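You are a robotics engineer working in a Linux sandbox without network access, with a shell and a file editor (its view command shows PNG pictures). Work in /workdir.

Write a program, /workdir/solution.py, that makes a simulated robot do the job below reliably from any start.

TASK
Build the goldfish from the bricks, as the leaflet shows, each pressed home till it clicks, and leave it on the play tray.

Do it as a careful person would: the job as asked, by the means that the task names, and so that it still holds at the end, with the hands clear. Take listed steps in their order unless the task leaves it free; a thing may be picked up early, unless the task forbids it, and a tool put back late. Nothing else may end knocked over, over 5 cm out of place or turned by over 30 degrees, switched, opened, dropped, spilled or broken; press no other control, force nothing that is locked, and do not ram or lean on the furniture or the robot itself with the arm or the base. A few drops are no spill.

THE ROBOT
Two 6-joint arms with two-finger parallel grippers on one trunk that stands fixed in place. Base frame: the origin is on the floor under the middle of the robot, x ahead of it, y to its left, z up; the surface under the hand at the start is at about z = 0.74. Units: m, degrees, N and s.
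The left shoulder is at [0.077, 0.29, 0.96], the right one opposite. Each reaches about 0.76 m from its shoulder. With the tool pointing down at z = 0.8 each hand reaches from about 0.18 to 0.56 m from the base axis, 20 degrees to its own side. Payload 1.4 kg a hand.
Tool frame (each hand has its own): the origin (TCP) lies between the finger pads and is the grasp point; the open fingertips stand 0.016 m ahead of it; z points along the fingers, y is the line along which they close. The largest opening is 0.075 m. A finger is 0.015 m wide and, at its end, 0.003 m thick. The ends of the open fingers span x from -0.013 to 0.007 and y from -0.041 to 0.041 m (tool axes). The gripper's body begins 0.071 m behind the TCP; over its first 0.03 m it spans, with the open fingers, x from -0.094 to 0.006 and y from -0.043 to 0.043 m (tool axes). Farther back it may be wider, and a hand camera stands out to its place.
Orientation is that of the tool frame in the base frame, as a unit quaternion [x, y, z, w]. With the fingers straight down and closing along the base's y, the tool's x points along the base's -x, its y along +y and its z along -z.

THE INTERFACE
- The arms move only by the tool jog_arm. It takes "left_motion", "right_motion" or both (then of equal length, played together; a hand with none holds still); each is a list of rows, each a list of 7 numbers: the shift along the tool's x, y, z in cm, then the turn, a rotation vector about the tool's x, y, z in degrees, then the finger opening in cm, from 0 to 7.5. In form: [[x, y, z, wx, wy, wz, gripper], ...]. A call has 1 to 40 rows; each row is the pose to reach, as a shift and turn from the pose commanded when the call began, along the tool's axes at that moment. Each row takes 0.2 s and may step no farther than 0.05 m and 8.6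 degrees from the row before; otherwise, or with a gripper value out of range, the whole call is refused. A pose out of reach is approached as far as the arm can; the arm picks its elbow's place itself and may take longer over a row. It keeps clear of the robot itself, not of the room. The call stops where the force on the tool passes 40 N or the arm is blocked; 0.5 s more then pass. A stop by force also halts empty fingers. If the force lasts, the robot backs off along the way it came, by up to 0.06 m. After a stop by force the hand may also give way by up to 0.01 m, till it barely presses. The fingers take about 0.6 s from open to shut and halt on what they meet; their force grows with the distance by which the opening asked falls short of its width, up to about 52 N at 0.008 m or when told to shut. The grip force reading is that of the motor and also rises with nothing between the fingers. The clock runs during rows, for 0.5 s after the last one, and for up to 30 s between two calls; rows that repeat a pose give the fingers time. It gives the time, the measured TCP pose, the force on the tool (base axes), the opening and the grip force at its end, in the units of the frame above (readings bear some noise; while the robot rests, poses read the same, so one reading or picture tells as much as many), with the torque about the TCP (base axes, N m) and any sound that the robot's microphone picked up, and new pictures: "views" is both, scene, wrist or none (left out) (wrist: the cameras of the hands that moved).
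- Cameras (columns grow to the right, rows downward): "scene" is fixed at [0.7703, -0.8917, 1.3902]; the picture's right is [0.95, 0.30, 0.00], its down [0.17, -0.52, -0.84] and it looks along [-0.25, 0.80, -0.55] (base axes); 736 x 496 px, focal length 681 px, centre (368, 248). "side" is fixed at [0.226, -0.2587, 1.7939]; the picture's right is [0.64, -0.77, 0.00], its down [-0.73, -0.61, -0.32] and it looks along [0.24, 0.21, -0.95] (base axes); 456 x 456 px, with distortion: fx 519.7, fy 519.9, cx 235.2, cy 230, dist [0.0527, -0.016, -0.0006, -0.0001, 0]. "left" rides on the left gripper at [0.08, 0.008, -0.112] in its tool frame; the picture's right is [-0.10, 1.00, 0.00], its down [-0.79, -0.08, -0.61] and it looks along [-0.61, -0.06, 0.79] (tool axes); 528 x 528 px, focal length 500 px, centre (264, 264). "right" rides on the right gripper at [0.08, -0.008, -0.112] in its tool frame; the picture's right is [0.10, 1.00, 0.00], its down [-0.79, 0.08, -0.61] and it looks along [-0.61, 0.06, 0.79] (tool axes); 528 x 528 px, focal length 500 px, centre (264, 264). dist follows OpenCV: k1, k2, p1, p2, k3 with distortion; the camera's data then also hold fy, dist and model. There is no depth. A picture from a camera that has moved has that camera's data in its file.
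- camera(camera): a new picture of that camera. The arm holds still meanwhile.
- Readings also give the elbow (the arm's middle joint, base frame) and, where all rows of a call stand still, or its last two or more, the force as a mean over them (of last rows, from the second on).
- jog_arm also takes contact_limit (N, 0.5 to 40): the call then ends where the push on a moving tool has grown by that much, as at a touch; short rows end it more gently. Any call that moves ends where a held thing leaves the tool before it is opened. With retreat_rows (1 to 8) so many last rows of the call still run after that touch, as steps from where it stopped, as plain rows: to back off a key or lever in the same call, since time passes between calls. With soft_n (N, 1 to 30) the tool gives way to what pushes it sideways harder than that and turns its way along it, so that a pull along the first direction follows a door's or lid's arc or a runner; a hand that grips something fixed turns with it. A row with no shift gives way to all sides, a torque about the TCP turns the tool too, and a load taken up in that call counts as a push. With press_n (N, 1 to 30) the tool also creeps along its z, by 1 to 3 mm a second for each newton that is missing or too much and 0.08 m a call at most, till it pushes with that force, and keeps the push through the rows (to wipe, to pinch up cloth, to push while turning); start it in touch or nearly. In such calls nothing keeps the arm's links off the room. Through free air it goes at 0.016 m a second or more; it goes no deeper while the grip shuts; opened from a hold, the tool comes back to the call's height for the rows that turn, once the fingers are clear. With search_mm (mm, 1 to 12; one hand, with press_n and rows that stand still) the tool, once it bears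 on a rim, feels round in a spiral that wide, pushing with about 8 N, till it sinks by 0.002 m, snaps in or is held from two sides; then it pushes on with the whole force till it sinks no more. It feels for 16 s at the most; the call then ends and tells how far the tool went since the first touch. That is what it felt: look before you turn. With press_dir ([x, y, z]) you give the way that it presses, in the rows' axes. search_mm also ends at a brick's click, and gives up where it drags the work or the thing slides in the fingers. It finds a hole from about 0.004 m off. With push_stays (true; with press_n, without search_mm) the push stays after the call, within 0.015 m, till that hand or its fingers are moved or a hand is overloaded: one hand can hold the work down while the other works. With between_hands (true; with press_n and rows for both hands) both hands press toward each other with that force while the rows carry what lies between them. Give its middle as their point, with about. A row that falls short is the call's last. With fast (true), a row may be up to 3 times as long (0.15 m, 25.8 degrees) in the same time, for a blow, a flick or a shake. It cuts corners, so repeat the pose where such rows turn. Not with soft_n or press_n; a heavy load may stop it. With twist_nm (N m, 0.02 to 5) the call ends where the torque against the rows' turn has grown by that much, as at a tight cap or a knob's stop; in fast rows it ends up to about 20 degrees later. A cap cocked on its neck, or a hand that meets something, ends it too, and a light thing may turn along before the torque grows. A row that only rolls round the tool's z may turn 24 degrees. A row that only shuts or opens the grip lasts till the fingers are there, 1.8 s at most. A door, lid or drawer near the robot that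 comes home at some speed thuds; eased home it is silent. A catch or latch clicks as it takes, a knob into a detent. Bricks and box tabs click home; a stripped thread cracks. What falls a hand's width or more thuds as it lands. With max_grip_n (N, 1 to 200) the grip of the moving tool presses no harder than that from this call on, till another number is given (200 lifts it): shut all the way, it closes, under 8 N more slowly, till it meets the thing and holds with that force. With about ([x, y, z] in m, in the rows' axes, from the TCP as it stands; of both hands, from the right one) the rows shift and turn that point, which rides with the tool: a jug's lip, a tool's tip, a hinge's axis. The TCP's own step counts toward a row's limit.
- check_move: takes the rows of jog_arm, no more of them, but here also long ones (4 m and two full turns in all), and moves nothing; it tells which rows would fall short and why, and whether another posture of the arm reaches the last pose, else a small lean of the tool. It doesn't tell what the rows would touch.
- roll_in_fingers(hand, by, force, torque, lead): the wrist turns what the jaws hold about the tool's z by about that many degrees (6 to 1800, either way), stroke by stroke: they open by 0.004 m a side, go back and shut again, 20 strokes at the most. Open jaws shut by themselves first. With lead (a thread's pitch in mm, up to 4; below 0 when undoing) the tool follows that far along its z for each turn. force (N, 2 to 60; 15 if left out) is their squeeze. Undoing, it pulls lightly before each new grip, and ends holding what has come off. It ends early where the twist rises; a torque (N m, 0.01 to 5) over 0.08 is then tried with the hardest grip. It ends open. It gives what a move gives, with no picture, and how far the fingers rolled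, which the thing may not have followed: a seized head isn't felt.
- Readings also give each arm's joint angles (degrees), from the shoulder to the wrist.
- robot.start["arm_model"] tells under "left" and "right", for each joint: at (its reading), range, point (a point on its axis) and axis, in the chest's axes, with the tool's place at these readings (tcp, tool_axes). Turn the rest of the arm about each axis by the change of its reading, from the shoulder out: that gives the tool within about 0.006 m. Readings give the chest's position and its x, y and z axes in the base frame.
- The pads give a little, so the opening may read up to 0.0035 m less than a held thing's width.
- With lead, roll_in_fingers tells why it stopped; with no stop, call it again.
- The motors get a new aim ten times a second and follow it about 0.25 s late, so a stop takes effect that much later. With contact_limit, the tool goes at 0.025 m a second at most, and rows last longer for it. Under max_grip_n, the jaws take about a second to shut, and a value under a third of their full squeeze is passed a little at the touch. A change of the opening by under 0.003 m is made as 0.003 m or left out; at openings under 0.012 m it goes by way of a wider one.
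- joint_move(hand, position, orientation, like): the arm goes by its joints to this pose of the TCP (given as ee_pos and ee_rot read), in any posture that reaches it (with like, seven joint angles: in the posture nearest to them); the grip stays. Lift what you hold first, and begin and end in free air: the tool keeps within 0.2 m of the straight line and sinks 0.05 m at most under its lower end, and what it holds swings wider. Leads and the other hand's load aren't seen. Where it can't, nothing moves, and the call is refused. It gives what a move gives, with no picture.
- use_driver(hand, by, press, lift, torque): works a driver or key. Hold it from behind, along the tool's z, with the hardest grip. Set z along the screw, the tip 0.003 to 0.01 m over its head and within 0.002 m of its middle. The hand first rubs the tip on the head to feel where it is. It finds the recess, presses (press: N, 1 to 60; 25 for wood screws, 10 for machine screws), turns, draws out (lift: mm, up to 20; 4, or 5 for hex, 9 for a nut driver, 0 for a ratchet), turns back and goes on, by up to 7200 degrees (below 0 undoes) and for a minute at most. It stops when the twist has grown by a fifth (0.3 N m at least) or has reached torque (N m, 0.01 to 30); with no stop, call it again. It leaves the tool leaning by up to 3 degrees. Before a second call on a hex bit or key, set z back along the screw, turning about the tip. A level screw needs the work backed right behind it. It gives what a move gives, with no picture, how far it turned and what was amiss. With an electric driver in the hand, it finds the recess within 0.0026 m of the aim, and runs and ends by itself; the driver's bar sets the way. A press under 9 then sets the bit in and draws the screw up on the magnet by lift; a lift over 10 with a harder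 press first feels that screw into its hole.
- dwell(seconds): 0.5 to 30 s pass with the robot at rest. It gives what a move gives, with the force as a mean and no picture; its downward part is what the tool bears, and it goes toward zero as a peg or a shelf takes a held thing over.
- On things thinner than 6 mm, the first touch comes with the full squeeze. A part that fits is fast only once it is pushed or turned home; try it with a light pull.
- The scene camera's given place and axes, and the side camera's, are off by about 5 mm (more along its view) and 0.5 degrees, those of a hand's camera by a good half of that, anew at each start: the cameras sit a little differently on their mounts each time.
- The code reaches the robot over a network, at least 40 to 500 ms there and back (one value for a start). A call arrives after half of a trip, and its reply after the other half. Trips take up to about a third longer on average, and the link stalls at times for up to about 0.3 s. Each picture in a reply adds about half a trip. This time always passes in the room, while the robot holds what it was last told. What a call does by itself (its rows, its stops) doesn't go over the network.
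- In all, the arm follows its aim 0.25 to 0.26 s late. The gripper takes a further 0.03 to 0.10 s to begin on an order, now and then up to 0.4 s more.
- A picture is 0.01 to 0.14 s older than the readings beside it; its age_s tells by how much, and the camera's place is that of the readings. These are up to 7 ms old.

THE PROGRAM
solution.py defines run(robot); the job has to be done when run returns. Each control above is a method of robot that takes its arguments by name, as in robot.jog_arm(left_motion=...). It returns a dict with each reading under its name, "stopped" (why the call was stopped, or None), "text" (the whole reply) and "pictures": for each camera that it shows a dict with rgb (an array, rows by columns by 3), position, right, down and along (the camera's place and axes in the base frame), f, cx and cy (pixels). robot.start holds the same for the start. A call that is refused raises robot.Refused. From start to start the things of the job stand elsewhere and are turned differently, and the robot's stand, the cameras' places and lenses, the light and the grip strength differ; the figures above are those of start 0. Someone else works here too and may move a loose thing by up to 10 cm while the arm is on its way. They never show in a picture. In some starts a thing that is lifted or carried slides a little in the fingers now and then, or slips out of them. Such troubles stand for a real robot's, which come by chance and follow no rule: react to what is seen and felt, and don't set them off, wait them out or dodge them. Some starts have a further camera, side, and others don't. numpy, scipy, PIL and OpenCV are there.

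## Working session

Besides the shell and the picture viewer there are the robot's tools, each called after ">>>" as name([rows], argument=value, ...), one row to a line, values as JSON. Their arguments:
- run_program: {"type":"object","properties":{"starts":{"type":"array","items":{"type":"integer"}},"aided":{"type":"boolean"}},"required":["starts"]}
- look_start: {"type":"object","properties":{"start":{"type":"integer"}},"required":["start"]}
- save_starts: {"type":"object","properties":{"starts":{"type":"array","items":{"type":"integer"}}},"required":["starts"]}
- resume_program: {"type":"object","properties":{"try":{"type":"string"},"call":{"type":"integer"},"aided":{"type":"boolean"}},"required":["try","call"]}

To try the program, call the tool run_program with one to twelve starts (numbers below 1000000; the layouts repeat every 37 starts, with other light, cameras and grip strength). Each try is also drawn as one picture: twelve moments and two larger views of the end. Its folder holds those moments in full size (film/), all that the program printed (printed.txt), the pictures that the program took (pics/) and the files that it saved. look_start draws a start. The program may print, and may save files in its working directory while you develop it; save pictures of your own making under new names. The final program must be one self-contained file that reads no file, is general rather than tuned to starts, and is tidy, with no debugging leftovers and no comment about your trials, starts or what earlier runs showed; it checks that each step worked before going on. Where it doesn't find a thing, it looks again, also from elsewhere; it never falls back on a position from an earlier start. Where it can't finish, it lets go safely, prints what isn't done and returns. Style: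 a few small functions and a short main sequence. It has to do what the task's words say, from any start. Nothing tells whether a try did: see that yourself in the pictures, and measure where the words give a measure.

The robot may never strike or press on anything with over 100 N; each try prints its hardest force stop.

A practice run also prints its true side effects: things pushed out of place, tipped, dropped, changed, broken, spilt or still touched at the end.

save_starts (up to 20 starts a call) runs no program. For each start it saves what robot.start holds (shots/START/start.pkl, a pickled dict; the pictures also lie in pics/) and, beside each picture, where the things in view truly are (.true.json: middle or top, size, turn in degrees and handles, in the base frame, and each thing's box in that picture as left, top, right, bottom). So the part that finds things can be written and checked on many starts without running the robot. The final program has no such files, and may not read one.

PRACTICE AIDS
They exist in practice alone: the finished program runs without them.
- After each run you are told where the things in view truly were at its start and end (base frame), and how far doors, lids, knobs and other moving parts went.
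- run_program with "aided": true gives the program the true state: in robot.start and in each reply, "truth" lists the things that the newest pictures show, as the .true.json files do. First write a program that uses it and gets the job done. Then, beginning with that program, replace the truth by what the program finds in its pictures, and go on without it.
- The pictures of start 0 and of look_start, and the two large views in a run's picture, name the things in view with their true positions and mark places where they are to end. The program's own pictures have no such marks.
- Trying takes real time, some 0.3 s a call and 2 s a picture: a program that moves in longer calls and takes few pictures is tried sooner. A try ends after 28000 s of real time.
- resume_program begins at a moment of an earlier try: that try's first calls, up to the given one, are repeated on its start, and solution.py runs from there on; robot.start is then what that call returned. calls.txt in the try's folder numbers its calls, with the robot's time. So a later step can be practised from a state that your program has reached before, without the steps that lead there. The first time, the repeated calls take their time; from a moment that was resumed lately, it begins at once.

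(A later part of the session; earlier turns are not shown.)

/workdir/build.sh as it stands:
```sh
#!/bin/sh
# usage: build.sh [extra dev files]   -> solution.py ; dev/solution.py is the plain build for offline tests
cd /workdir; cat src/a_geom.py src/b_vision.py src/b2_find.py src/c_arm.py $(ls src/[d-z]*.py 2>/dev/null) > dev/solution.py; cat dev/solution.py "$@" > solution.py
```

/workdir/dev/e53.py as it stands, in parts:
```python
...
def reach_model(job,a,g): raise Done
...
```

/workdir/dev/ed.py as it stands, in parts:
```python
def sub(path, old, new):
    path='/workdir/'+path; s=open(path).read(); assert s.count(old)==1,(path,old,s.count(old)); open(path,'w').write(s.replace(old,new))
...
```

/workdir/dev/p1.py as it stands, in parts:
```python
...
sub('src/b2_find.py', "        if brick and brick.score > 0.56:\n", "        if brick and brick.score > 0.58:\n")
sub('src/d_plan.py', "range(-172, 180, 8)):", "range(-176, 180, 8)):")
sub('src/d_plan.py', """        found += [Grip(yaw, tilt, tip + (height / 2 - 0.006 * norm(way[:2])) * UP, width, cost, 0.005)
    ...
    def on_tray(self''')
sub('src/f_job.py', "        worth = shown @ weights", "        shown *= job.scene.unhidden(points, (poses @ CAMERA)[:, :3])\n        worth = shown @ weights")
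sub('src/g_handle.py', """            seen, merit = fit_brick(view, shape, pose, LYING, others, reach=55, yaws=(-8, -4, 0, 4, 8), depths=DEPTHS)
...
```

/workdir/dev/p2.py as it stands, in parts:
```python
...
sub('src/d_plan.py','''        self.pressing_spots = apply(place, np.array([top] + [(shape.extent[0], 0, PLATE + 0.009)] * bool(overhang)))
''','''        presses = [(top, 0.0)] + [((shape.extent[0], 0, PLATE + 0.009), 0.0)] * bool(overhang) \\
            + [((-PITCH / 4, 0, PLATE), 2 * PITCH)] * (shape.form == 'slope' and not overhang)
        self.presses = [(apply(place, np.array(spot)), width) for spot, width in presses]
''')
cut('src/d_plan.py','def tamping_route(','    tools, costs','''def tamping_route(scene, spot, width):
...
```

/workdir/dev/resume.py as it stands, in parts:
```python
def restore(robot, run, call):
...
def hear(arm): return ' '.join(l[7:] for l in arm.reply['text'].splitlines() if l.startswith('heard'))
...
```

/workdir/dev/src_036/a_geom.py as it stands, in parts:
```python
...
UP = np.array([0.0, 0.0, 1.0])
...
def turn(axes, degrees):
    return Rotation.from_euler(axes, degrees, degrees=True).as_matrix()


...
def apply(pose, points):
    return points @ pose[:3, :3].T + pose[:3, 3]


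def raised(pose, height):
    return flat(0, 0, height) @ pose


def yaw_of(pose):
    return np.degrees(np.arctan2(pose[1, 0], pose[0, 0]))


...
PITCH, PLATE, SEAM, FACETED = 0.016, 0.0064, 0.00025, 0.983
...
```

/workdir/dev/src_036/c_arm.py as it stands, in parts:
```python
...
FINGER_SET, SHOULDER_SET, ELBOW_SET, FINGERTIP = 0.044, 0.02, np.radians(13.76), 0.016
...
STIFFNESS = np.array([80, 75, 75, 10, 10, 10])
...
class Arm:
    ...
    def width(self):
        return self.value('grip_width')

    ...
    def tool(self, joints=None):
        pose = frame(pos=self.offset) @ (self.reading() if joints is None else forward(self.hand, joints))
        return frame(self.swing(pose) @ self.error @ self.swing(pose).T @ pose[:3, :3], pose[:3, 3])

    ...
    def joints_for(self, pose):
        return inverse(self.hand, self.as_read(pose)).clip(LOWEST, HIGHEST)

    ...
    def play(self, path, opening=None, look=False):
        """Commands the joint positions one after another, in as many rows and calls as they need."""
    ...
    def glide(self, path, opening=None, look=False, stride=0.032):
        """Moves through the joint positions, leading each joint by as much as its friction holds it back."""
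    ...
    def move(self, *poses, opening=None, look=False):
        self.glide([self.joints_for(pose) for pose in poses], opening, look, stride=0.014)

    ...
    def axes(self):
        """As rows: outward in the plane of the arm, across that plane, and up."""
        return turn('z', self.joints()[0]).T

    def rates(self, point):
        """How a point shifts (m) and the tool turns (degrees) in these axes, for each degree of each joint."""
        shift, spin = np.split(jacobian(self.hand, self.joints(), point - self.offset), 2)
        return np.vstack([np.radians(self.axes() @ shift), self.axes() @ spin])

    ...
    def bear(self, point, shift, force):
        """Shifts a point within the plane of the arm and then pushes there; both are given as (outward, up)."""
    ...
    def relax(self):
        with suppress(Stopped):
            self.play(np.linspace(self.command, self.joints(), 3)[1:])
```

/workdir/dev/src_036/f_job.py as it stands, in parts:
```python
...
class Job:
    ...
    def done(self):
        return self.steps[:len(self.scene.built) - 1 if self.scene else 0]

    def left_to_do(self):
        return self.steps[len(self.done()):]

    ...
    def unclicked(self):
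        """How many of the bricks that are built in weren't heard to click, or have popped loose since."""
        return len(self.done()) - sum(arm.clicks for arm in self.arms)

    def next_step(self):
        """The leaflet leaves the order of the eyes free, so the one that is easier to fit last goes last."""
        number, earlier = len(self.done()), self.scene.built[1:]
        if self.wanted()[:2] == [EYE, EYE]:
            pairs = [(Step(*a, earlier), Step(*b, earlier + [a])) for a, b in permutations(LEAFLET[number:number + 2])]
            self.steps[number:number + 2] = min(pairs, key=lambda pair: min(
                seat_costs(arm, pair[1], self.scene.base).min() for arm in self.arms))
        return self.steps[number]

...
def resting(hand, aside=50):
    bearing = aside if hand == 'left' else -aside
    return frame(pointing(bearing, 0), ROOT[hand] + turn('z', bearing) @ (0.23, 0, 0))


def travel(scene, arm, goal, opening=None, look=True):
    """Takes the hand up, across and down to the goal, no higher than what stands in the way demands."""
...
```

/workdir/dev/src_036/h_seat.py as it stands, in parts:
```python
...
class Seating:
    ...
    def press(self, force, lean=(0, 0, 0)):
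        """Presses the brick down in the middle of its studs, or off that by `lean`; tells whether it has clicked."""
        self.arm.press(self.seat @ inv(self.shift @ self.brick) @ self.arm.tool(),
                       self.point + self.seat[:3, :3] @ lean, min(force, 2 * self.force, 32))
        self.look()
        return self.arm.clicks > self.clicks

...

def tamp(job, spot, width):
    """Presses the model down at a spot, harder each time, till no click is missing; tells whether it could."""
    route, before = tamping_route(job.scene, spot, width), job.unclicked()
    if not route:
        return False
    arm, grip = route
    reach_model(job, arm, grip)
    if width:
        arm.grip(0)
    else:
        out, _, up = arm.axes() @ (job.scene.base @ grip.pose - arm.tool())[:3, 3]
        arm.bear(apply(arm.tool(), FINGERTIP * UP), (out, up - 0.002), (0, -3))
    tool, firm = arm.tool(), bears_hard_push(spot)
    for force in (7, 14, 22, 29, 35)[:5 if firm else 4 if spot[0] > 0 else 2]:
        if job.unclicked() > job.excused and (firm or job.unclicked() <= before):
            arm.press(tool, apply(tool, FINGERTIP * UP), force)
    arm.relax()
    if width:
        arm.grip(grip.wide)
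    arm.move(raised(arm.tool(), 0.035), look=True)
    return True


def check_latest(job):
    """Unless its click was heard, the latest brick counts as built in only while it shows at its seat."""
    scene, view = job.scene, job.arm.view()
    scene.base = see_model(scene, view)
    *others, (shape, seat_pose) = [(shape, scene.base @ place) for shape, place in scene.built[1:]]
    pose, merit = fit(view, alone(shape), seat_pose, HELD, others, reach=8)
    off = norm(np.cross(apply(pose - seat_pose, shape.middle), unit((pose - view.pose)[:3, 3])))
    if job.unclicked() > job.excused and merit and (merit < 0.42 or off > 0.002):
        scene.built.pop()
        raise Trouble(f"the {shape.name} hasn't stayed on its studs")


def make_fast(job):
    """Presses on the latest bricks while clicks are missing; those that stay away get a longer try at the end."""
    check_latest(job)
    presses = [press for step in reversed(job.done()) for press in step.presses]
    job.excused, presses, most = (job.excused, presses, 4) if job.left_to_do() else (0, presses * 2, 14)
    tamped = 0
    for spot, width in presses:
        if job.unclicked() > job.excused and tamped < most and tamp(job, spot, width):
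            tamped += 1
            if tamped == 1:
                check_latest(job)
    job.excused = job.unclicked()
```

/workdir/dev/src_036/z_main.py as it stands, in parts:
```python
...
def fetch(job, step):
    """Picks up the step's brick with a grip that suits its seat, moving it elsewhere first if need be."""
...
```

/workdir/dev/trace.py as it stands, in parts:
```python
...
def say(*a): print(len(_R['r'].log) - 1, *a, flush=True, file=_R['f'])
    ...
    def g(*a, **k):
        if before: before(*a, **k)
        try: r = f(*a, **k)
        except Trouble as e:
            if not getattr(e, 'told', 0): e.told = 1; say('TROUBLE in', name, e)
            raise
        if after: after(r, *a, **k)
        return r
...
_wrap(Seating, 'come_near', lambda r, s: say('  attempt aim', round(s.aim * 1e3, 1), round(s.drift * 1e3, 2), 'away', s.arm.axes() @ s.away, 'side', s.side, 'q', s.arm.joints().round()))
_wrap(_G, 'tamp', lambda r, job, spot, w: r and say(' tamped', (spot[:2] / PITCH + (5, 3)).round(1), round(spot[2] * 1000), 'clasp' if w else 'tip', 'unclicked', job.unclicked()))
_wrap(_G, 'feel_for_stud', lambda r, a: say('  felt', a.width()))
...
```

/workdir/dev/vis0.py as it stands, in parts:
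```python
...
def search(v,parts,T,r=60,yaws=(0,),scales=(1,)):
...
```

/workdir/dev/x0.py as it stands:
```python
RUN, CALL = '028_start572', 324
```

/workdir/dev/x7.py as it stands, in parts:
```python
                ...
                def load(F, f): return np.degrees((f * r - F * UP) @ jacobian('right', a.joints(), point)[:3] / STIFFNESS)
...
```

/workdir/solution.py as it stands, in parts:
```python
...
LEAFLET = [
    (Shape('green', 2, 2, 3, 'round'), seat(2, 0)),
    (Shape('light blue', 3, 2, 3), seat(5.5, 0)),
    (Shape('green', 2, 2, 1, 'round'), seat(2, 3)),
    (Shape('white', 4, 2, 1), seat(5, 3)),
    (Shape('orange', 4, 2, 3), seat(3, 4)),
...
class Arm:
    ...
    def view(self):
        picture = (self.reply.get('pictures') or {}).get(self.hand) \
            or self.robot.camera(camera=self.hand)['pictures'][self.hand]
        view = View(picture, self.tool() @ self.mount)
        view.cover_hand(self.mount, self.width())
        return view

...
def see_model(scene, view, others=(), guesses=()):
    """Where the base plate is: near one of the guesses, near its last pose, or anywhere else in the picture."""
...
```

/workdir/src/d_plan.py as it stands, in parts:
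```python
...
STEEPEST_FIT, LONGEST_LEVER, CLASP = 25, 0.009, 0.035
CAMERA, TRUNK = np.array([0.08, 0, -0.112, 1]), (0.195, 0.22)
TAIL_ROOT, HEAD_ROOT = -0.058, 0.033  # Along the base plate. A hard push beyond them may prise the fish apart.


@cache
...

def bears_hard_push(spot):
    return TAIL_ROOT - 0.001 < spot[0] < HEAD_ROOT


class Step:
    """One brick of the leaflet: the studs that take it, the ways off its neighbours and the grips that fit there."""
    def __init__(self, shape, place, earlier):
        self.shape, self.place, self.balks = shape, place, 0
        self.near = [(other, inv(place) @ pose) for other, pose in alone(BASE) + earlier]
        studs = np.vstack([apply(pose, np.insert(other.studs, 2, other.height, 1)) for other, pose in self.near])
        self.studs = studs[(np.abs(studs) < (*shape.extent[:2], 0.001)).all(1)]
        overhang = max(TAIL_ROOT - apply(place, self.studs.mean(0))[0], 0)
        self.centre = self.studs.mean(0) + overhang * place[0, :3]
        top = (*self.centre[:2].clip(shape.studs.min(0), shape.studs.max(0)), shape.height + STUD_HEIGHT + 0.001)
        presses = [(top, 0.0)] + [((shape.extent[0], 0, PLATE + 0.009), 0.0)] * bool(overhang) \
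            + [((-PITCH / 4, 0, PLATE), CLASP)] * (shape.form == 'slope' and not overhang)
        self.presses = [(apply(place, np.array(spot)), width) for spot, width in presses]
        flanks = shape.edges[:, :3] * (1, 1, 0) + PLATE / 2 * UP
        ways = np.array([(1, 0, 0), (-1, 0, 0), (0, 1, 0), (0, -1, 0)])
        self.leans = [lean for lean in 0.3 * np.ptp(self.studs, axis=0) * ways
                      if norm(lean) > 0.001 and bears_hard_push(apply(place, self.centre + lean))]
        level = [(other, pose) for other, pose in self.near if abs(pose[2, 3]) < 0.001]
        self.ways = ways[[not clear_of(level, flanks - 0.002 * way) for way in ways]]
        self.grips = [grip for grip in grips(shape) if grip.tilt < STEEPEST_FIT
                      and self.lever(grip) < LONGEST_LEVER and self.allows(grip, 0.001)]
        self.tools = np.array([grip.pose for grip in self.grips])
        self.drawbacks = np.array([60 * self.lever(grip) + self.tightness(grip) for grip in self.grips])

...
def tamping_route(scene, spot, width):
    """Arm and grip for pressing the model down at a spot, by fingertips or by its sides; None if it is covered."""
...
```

```bash
cd /workdir && cat > dev/e99.py <<'EOF'
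"""first press of each seating that ends down: click against lateral miss"""
import glob,re,sys,collections,numpy as np
rows=[]
for d in sorted(glob.glob('/workdir/runs/0[23]*/trace.txt')):
    L=open(d).read().splitlines()
    if not any('STEP 2 ' in l for l in L): continue
    step=0; first=True; snd={}
    for l in L:
        m=re.search(r'STEP (\d+)',l)
        if m: step=int(m[1]); first=True; n=0
        if 'heard' in l and step: snd[l.split()[0]]=s=''.join(w[0].upper() for w in l.split('heard:')[1].split()); n+=1
        m=re.match(r'(\d+) +press_h \[(.*)\].*F (\S+)',l)
        if m and first:
            v=np.array(m[2].split(),float)
            if v[2]<1.2:
                first=False; s=snd.get(m[1],'')
                if n<=bool(s): rows.append((step,*v,float(m[3]),{'C':1,'':0}.get(s,2)))
R=np.array(rows); np.set_printoptions(precision=2,suppress=True,linewidth=150)
print(len(R),'mean',R[:,1:7].mean(0),'sd',R[:,1:7].std(0))
for name,x,b in (('lat',np.hypot(R[:,1],R[:,2]),[0,.1,.2,.3,.4,.5,.7,3]),('out',R[:,1],[-2,-.5,-.3,-.1,.1,.3,.5,2]),('across',np.abs(R[:,2]),[0,.05,.1,.15,.2,.3,.4,2]),('up',R[:,3],[-2,-.4,-.2,0,.2,.4,.6,1.3]),('turn',np.abs(R[:,5]),[0,.2,.4,.6,1,200]),('lean',R[:,6],[0,.3,.5,.7,1,1.5,9])):
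    print(name,[f"{lo}..{hi}: {np.bincount(R[(x>=lo)&(x<hi)&~np.isin(R[:,0],(14,15)),-1].astype(int),minlength=3)}" for lo,hi in zip(b,b[1:])])
for s in range(1,18): print(s,np.bincount(R[R[:,0]==s,-1].astype(int),minlength=3),R[R[:,0]==s,1:4].mean(0),end='; ')
EOF
python dev/e99.py
```

```text
733 mean [-0.05  0.    0.01 -0.07  0.02  0.47] sd [0.22 0.25 0.28 0.28 0.31 0.34]
lat ['0..0.1: [ 15 105   1]', '0.1..0.2: [ 33 166   1]', '0.2..0.3: [ 36 119   2]', '0.3..0.4: [19 65  2]', '0.4..0.5: [13 30  0]', '0.5..0.7: [10 32  3]', '0.7..3: [4 9 1]']
out ['-2..-0.5: [1 9 2]', '-0.5..-0.3: [10 29  3]', '-0.3..-0.1: [ 31 124   3]', '-0.1..0.1: [ 55 252   1]', '0.1..0.3: [23 99  1]', '0.3..0.5: [ 8 12  0]', '0.5..2: [2 1 0]']
across ['0..0.05: [ 23 107   2]', '0.05..0.1: [ 19 105   2]', '0.1..0.15: [17 86  1]', '0.15..0.2: [23 67  2]', '0.2..0.3: [21 87  2]', '0.3..0.4: [11 35  0]', '0.4..2: [16 39  1]']
up ['-2..-0.4: [ 3 15  0]', '-0.4..-0.2: [ 5 65  0]', '-0.2..0: [ 34 240   2]', '0..0.2: [ 47 128   4]', '0.2..0.4: [24 40  4]', '0.4..0.6: [13 21  0]', '0.6..1.3: [ 4 17  0]']
turn ['0..0.2: [ 82 388   5]', '0.2..0.4: [ 33 119   5]', '0.4..0.6: [12 15  0]', '0.6..1: [3 4 0]', '1..200: [0 0 0]']
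lean ['0..0.3: [ 39 199   2]', '0.3..0.5: [ 30 166   4]', '0.5..0.7: [ 34 102   3]', '0.7..1: [22 52  1]', '1..1.5: [5 7 0]', '1.5..9: [0 0 0]']
1 [ 5 44  3] [-0.22 -0.02  0.14]; 2 [ 1 49  0] [-0.05  0.01  0.  ]; 3 [ 0 46  1] [-0.17  0.01  0.15]; 4 [ 4 41  0] [-0.1   0.09  0.13]; 5 [ 2 43  1] [-0.02  0.06 -0.03]; 6 [12 34  1] [ 0.04 -0.02 -0.01]; 7 [ 0 46  0] [-0.05 -0.02 -0.12]; 8 [ 3 40  0] [ 0.04 -0.04 -0.09]; 9 [ 3 41  0] [-0.04  0.06 -0.  ]; 10 [24 17  3] [-0.05 -0.02  0.05]; 11 [ 4 40  0] [ 0.04  0.05 -0.1 ]; 12 [16 26  1] [ 0.08 -0.09 -0.01]; 13 [15 26  0] [-0.07 -0.01  0.01]; 14 [ 8 26  2] [ 0.04 -0.16 -0.14]; 15 [ 5 25  1] [-0.37  0.08 -0.09]; 16 [18 20  0] [0.02 0.05 0.13]; 17 [23 13  0] [-0.01 -0.02  0.04]; 
```

```bash
cd /workdir && cat > dev/x13.py <<'EOF'
def wrench(arm, pose, point, F, M=(0, 0, 0)):
    r = arm.rates(point)
    goal = arm.joints_for(pose) + np.degrees((np.degrees((arm.axes() @ F) @ r[:3]) + (arm.axes() @ M) @ r[3:]) / STIFFNESS)
    with suppress(Stopped): arm.play([*np.linspace(arm.command, goal, 5)[1:], goal])
def replay_calls(robot, a, b):
    log = pickle.load(open(f'/workdir/runs/{RUN}/log.pkl', 'rb'))[0]
    for i in range(a, b + 1):
        r = robot.start = robot.jog_arm(**{k: v for k, v in log[i][1].items() if k != 'views'}); h = [l[7:] for l in r['text'].splitlines() if l.startswith('heard')]
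        if h: print(i, h, end=' ')
    print()
def do(job, col, row, z, width, forces):
    sc = job.scene; n0 = sum(a.clicks for a in job.arms)
    spot = np.array([(col - 5) * PITCH, (row - 3) * PITCH, z]); route = tamping_route(sc, spot, width)
    print((col, row, round(z * 1000), width), end=' ')
    if not route: return print('no route')
    arm, grip = route
    try: reach_model(job, arm, grip)
    except Trouble as e: return print(e)
    if width: arm.grip(0)
    else:
        out, _, up = arm.axes() @ (sc.base @ grip.pose - arm.tool())[:3, 3]
        arm.bear(apply(arm.tool(), FINGERTIP * UP), (out, up - 0.002), (0, -3))
    print('touch', hear(arm), end=' '); t = arm.tool(); B = turn('z', yaw_of(sc.base))
    for w in forces:
        w = np.r_[w, np.zeros(6)][:6]
        wrench(arm, t, apply(t, FINGERTIP * UP), B @ (w[1], w[2], -w[0]), B @ w[3:]); print(','.join(f'{x:g}' for x in np.trim_zeros(w, 'b')) or 0, hear(arm).upper(), end=' ')
    arm.relax(); print('relax', hear(arm), end=' ')
    if width: arm.grip(grip.wide); print('open', hear(arm), end=' ')
    arm.move(raised(arm.tool(), 0.035), look=True); print('net', sum(a.clicks for a in job.arms) - n0)
EOF
cat > dev/x12.py <<'EOF'
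RUN, CALL = '028_start566', 385
def _run(robot):
    replay_calls(robot, 373, 385)
    job = restore(robot, RUN, CALL); job.arm.adrift = True
    do(job, 4.75, 3, 13 * PLATE, CLASP, [0, 0, 3, 7, 7, 14, 22, (22, 6), (22, -6), (22, 0, 6), (22, 0, -6), (22, 0, 0, 0, 0, .4), (22, 0, 0, 0, 0, -.4), (22, 0, 0, 0, .5), (22, 0, 0, 0, -.5),
        (22, 0, 0, -.7), (22, 0, 0, -1.3), 4, (22, 0, 0, .7), (22, 0, 0, 1.3), 4, -5, 4, 22])
    do(job, 5.5, 3, 15 * PLATE + .005, 0, [7, 14, 22])
EOF
./build.sh dev/tap.py dev/trace.py dev/resume.py dev/x0.py dev/x13.py dev/x12.py
```

```text
(no output)
```

>>> resume_program(try="028_start566", call=372)

```text
start 566: the program ran to its end; ended at 1149 s after 55 calls; force stops 0; side effects: none; picture: runs/042_start566/film.png
truly, at the start (base frame, m): play tray top [0.513, 0.205, 0.744], turned 92.0 degrees; blue base plate middle [0.58, 0.209, 0.749], turned -87.0 degrees; light blue two-by-three brick middle [0.428, 0.181, 0.756], turned 92.0 degrees; green round brick middle [0.606, 0.347, 0.756], turned 94.0 degrees; white two-by-four building plate middle [0.56, -0.056, 0.749], turned 95.0 degrees; green round plate middle [0.544, 0.348, 0.749], turned -86.0 degrees; orange two-by-four brick middle [0.5, -0.06, 0.756], turned -86.0 degrees; orange two-by-three brick middle [0.48, 0.413, 0.756], turned -85.0 degrees; yellow two-by-four building plate middle [0.542, 0.427, 0.749], turned -87.0 degrees; orange two-by-three building plate middle [0.431, 0.103, 0.749], turned 91.0 degrees; orange two-by-four building plate middle [0.437, -0.059, 0.749], turned 93.0 degrees; orange two-by-two brick middle [0.602, 0.413, 0.756], turned 90.0 degrees; orange two-by-two sloped brick middle [0.485, 0.347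, 0.756], turned 91.0 degrees; red two-by-two sloped brick middle [0.555, 0.021, 0.756], turned -90.0 degrees; white one-by-two brick middle [0.631, -0.073, 0.756], turned 89.0 degrees; black round brick middle [0.63, -0.016, 0.756], turned -86.0 degrees
truly, at the end (base frame, m): play tray top [0.513, 0.205, 0.744], turned 92.0 degrees; blue base plate middle [0.53, 0.204, 0.749], turned -107.0 degrees; light blue two-by-three brick middle [0.528, 0.196, 0.762], turned 73.0 degrees; green round brick middle [0.544, 0.25, 0.762], turned 73.0 degrees; white two-by-four building plate middle [0.53, 0.204, 0.775], turned 73.0 degrees; green round plate middle [0.544, 0.25, 0.775], turned 163.0 degrees; orange two-by-four brick middle [0.539, 0.235, 0.788], turned -107.0 degrees; orange two-by-three brick middle [0.523, 0.181, 0.788], turned 73.0 degrees; yellow two-by-four building plate middle [0.53, 0.204, 0.8], turned 163.0 degrees; orange two-by-three building plate middle [0.518, 0.166, 0.8], turned 73.0 degrees; orange two-by-four building plate middle [0.544, 0.25, 0.8], turned -107.0 degrees; orange two-by-two brick middle [0.53, 0.204, 0.813], turned 163.0 degrees; orange two-by-two sloped brick middle [0.539, 0.235, 0.813], turned 73.0 degrees; red two-by-two sloped brick middle [0.549, 0.265, 0.813], turned -107.0 degrees; white one-by-two brick middle [0.523, 0.181, 0.813], turned -17.0 degrees; black round brick middle [0.526, 0.163, 0.813], turned -97.0 degrees
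379 ['pop'] 381 ['click'] 
(4.75, 3, 83, 0.035) touch  0  0  3  7  7  14  22  22,6  22,-6  22,0,6  22,0,-6  22,0,0,0,0,0.4  22,0,0,0,0,-0.4  22,0,0,0,0.5  22,0,0,0,-0.5  22,0,0,-0.7  22,0,0,-1.3  4  22,0,0,0.7  22,0,0,1.3  4  -5  4  22  relax  open  net 0
(5.5, 3, 101, 0) touch  7  14  22  relax  net 0
real time 186 in calls 184 calls 56 pictures 11 clock 1148.4
BUILT 16
```

```bash
cd /workdir && cat > dev/x12.py <<'EOF'
RUN, CALL = '028_start566', 375
def _run(robot):
    replay_calls(robot, 373, 375)
    job = restore(robot, RUN, CALL); job.arm.adrift = True
    arm = fetch(job, job.steps[16]); sg = 1 if arm.hand == 'left' else -1
    travel(job.scene, arm, resting(arm.hand), look=False)
    arm.glide([np.array([sg * 50, 10, 60, 45, 0, 0.]), np.array([sg * 100, 10, 60, 45, 0, 0.])])
    print(arm.tool()[:3, 3], arm.reply['clock'])
    arm.play([arm.command + (0, 0, -0.5, 0, 0, 0)], 0.06); print('open', hear(arm), arm.reply['clock'], arm.width())
    time.sleep(3)
    arm.play([arm.command] * 2); print('next', hear(arm), arm.reply['clock'], arm.width())
    arm.play([arm.command] * 2); print('next', hear(arm), arm.reply['clock'], arm.width())
EOF
./build.sh dev/tap.py dev/trace.py dev/resume.py dev/x0.py dev/x13.py dev/x12.py
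```

```text
(no output)
```

>>> resume_program(try="028_start566", call=372)

```text
start 566: the program ran to its end; ended at 1081 s after 17 calls; force stops 0; side effects: goldfish on the floor; picture: runs/043_start566/film.png
truly, at the start (base frame, m): play tray top [0.513, 0.205, 0.744], turned 92.0 degrees; blue base plate middle [0.58, 0.209, 0.749], turned -87.0 degrees; light blue two-by-three brick middle [0.428, 0.181, 0.756], turned 92.0 degrees; green round brick middle [0.606, 0.347, 0.756], turned 94.0 degrees; white two-by-four building plate middle [0.56, -0.056, 0.749], turned 95.0 degrees; green round plate middle [0.544, 0.348, 0.749], turned -86.0 degrees; orange two-by-four brick middle [0.5, -0.06, 0.756], turned -86.0 degrees; orange two-by-three brick middle [0.48, 0.413, 0.756], turned -85.0 degrees; yellow two-by-four building plate middle [0.542, 0.427, 0.749], turned -87.0 degrees; orange two-by-three building plate middle [0.431, 0.103, 0.749], turned 91.0 degrees; orange two-by-four building plate middle [0.437, -0.059, 0.749], turned 93.0 degrees; orange two-by-two brick middle [0.602, 0.413, 0.756], turned 90.0 degrees; orange two-by-two sloped brick middle [0.485, 0.347, 0.756], turned 91.0 degrees; red two-by-two sloped brick middle [0.555, 0.021, 0.756], turned -90.0 degrees; white one-by-two brick middle [0.631, -0.073, 0.756], turned 89.0 degrees; black round brick middle [0.63, -0.016, 0.756], turned -86.0 degrees
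truly, at the end (base frame, m): blue base plate middle [0.531, 0.204, 0.749], turned -107.0 degrees; light blue two-by-three brick middle [0.529, 0.196, 0.762], turned 73.0 degrees; orange two-by-three brick middle [0.524, 0.181, 0.788], turned 73.0 degrees; yellow two-by-four building plate middle [0.531, 0.204, 0.801], turned 163.0 degrees; orange two-by-three building plate middle [0.519, 0.166, 0.8], turned 73.0 degrees; orange two-by-two brick middle [0.531, 0.204, 0.813], turned 163.0 degrees; red two-by-two sloped brick middle [0.55, 0.265, 0.813], turned -107.0 degrees; white one-by-two brick middle [0.524, 0.181, 0.813], turned -18.0 degrees; black round brick middle [0.527, 0.163, 0.813], turned -98.0 degrees; black round brick middle [0.511, 0.168, 0.813], turned 169.0 degrees; orange two-by-two sloped brick middle [0.203, 1.176, 0.012], turned 115.0 degrees; red two-by-three sloped brick middle [0.533, 0.212, 0.833], turned 73.0 degrees

[-0.02  0.77  1.22] 1074.5
open thud 1075.7 0.0598
next thud 1080.0 0.0598
next  1081.2 0.0598
real time 47 in calls 43 calls 18 pictures 8 clock 1081.2
BUILT 16
```

```bash
cd /workdir && cat > dev/e100.py <<'EOF'
"""sounds over the presses of seatings that didn't click at once"""
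import glob,re,sys,collections,numpy as np
out=collections.defaultdict(list)
for d in sorted(sum((glob.glob(f'/workdir/runs/{p}*/trace.txt') for p in sys.argv[1:]),[])):
    L=open(d).read().splitlines()
    if not any('STEP 2 ' in l for l in L): continue
    step=0; seq=''; pend=None
    for l in L:
        m=re.search(r'STEP (\d+)',l)
        if m and int(m[1])!=step: step=int(m[1]); seq=''; pend=None
        if pend and pend[0]!=l.split()[0]: seq+=pend[1].lower(); pend=None
        if 'heard' in l: pend=(l.split()[0],''.join(w[0].upper() for w in l.split('heard:')[1].split()))
        m=re.match(r'(\d+) +press_h \[(.*)\].*F (\S+)',l)
        if m and float(m[2].split()[2])<1.3: seq+=(pend[1] if len(pend[1])==1 else f'({pend[1]})') if pend else '.'; pend=None
        if 'checked' in l and '|' not in seq: seq+='|'
        if 'tamped' in l: seq+='t'
        m=re.search(r'DONE (\d+) unclicked (-?\d+)',l)
        if m and seq not in('C|','c.|','c..|'): out[step].append(seq[:28]+('!'+m[2])*(m[2]!='0'))
for s in sorted(out): print(s,' '.join(f'{k}×{n}' if n>1 else k for k,n in collections.Counter(out[s]).most_common()))
EOF
python dev/e100.py 028; echo; python dev/e100.py 030 031 036 037
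```

```text
1 ..|ct×2
3 p(CC)|
4 .C|
5 pcC|
6 .C|×5
8 .C|×2
10 ..|ct×5 .C| (CP).|ct
11 .C|
12 .C|×2 ..|ct ..|tttt!1
13 ..|ct×2 ..|ct!1
14 ..|ct (CP).|ct .C|
15 pc.|tpttt!2 pC.|ptctct pC|tct pp..c|cptctct!1 ..|ct
16 ..c|×3 ..|ct .C| ..|pctttt!1
17 ..|ct×2 .C|×2 ..c| ..|pctttttttttttttt!1 c.c|ttct C|tttttttttttttt!1 pc..|ct ..|ctttttttttttttt!1

1 .C|×2 ..C| (CP)(CP).C| (CP).C| (CP).........|ct
2 .C|
3 (PCC)|
4 .|×2 .C|
5 .| | |C (CP)C| .C|
6 .C|×7 Cpc|×2 Cp|ct (CP)C|
8 .C|
9 ..C|×2 .|
10 ......C|×3 ...C|×3 ........C|×2 .....C|×2 ....C|×2 ..........|ct ..Cp|ct (CP)........C| .......Cp|ct ..........c| ..C| .......C| (CP)C|
11 .C|×2 t.C| tC|
12 .C|×4 ..C|×3 ........|ct ........cpc| ....C| ...C| Cp|ct (CP).......|tct ......Cp|ct
13 ..C|×6 .C|×3 Cpc|×2 ......c| ...C| ......|ct Cp|ct
14 ..|ct×3 Cp|ct (CP).p|ctct pc..|tct p.(CP)|cptcct .C| pcp|ctct pC.|tct pc|ptcttt!5 ..cp|ct
15 p(CCP).|ttct ..|ct .Cp|ct Cpp|ctct (CP).p|cttct .Cp|pttcct pcCpc| p..|ctct cpC| pc|tttt!1 Cp|cppptttt!3 c|!5 Cp|tct .C|
16 ...C|×3 .C|×2 .......C| .....|ct ..C| .....C| ....C| pcC| ......C| ...C|!1 c(CC)|!1 ccC|!3
17 .C|×4 ..C|×3 ..P.P.C.|ctttttttttttttt!1 ........|ct .......C| .Cp|ct ....PC..|tct ..P..(CPP)..|tccpptccct ..(CP).....|ct ...C| c.|ct ...P....|cctttttttttttttt!1 cc.p|ctttcpcttttttttttt!1
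```

```bash
cd /workdir/dev && cp -r ../src src_037 && python - <<'EOF'
from ed import sub
sub('src/d_plan.py','''def bears_hard_push(spot):
    return TAIL_ROOT - 0.001 < spot[0] < HEAD_ROOT
''','''def bearable_push(spot):
    return LIGHT if spot[0] < TAIL_ROOT - 0.001 else HARD if spot[0] < HEAD_ROOT else FIRM
''')
sub('src/d_plan.py','''may prise the fish apart.
''','''may prise the fish apart.
LIGHT, FIRM, HARD = 14, 22, 29
''')
sub('src/d_plan.py','''        presses = [(top, 0.0)] + [((shape.extent[0], 0, PLATE + 0.009), 0.0)] * bool(overhang) \\
            + [((-PITCH / 4, 0, PLATE), CLASP)] * (shape.form == 'slope' and not overhang)
        self.presses = [(apply(place, np.array(spot)), width) for spot, width in presses]
''','''        top, foot, side = apply(place, np.array([top, (shape.extent[0], 0, PLATE + 0.009), (-PITCH / 4, 0, PLATE)]))
        self.presses = [(top, 0.0, bearable_push(top))]
        if shape.form == 'slope':
            self.presses.append((foot, 0.0, FIRM) if overhang else (side, CLASP, HARD))
''')
sub('src/d_plan.py','''bears_hard_push(apply(place, self.centre + lean))]''','''bearable_push(apply(place, self.centre + lean)) == HARD]''')
s=open('../src/h_seat.py').read()
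a=s.index('def tamp(job'); b=s.index('def check_latest'); c=s.index('def make_fast')
s=s[:a]+'''def tamp(job, arm, grip, most):
    """Presses the model down, harder each time, as long as a click is missing and the fingertips keep their place."""
    scene = job.scene
    reach_model(job, arm, grip)
    if grip.width:
        arm.grip(0)
    else:
        out, _, up = arm.axes() @ (scene.base @ grip.pose - arm.tool())[:3, 3]
        arm.bear(apply(arm.tool(), FINGERTIP * UP), (out, up - 0.002), (0, -3))
    tool = arm.tool()

    def slipping():
        base = see_model(scene, arm.view(), guesses=[arm.tool() @ inv(tool) @ scene.base])
        return norm((apply(inv(base) @ arm.tool(), FINGERTIP * UP) - grip.tip)[:2]) > 0.0055

    with suppress(Trouble):
        for force in (LIGHT / 2, LIGHT, FIRM, HARD):
            if force > most or not job.awaits_click() or (force > LIGHT and not grip.width and slipping()):
                break
            arm.press(tool, apply(tool, FINGERTIP * UP), force)
    arm.relax()
    if grip.width:
        arm.grip(grip.wide)
    arm.move(raised(arm.tool(), 0.035), look=True)


'''+s[b:c].replace('job.unclicked() > job.excused','job.awaits_click()')+'''def open_presses(job):
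    """While a click is missing: arm, grip and force for each uncovered spot, from the latest brick outward."""
    *earlier, latest = job.done()
    others = [press for step in reversed(earlier) for press in step.presses]
    for spot, width, most in latest.presses + sorted(others, key=lambda press: abs(press[0][0] - latest.place[0, 3])):
        route = job.awaits_click() and tamping_route(job.scene, spot, width)
        if route:
            yield *route, most


def make_fast(job):
    """Presses on the model till every brick has clicked. Clicks that stay away are tried for again near the end."""
    check_latest(job)
    job.excused, spots = (job.excused, 4) if len(job.left_to_do()) > 1 else (0, 7)
    for limit in (FIRM, HARD):
        for count, (arm, grip, most) in zip(range(spots), open_presses(job)):
            tamp(job, arm, grip, min(most, limit))
            if count == 0:
                check_latest(job)
    job.excused = job.unclicked()
'''
open('../src/h_seat.py','w').write(s)
sub('src/f_job.py','''    def next_step(self):''','''    def awaits_click(self):
        return self.unclicked() > self.excused

    def next_step(self):''')
sub('dev/trace.py','''lambda r, job, spot, w: r and say(' tamped', (spot[:2] / PITCH + (5, 3)).round(1), round(spot[2] * 1000), 'clasp' if w else 'tip', ''','''lambda r, job, a, g, most: say(' tamped', (g.tip[:2] / PITCH + (5, 3)).round(1), round(g.tip[2] * 1000), 'clasp' if g.width else 'tip', most, ''')
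EOF
cd .. && ./build.sh && python dev/lint.py | grep -v "unused local"; awk 'length>120' solution.py; cd dev; python - <<'EOF'
from solution import *
for n,p in enumerate(LEAFLET):
    s=Step(*p,LEAFLET[:n]); print(n+1,s.shape.name,[((sp[:2]/PITCH+(5,3)).round(2).tolist(),w,m) for sp,w,m in s.presses],len(s.leans))
EOF
```

```text
unused attrs {'__init__'}
unknown attrs {'Refused', 'jog_arm', 'reduceat', 'default_rng', 'camera', 'joint_move', 'start', 'uniform'}
1 green 2x2 round brick [([2.0, 3.0], 0.0, 29)] 4
2 light blue 2x3 brick [([5.5, 3.0], 0.0, 29)] 4
3 green 2x2 round plate [([2.0, 3.0], 0.0, 29)] 4
4 white 2x4 plate [([5.5, 3.0], 0.0, 29)] 4
5 orange 2x4 brick [([3.0, 3.0], 0.0, 29)] 4
6 orange 2x3 brick [([6.0, 3.0], 0.0, 29)] 4
7 yellow 2x4 plate [([5.0, 3.0], 0.0, 29)] 4
8 orange 2x4 plate [([2.5, 3.0], 0.0, 29)] 4
9 orange 2x3 plate [([7.0, 3.0], 0.0, 29)] 3
10 orange 2x2 sloped brick [([3.5, 3.0], 0.0, 29), ([3.25, 3.0], 0.035, 29)] 4
11 orange 2x2 brick [([5.0, 3.0], 0.0, 29)] 4
12 red 2x2 sloped brick [([0.5, 3.0], 0.0, 14), ([1.98, 3.0], 0.0, 22)] 3
13 white 1x2 brick [([6.5, 3.0], 0.0, 29)] 2
14 black 1x1 round brick [([7.5, 2.5], 0.0, 22)] 0
15 black 1x1 round brick [([7.5, 3.5], 0.0, 22)] 0
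16 red 2x3 sloped brick [([5.5, 3.0], 0.0, 29), ([4.75, 3.0], 0.035, 29)] 4
17 orange 2x2 sloped brick [([6.5, 3.0], 0.0, 29), ([6.75, 3.0], 0.035, 29)] 3
```

```bash
cd /workdir && ./build.sh dev/tap.py dev/trace.py && df -h . | tail -1
```

```text
/dev/vda        252G   15G   67G  19% /
```

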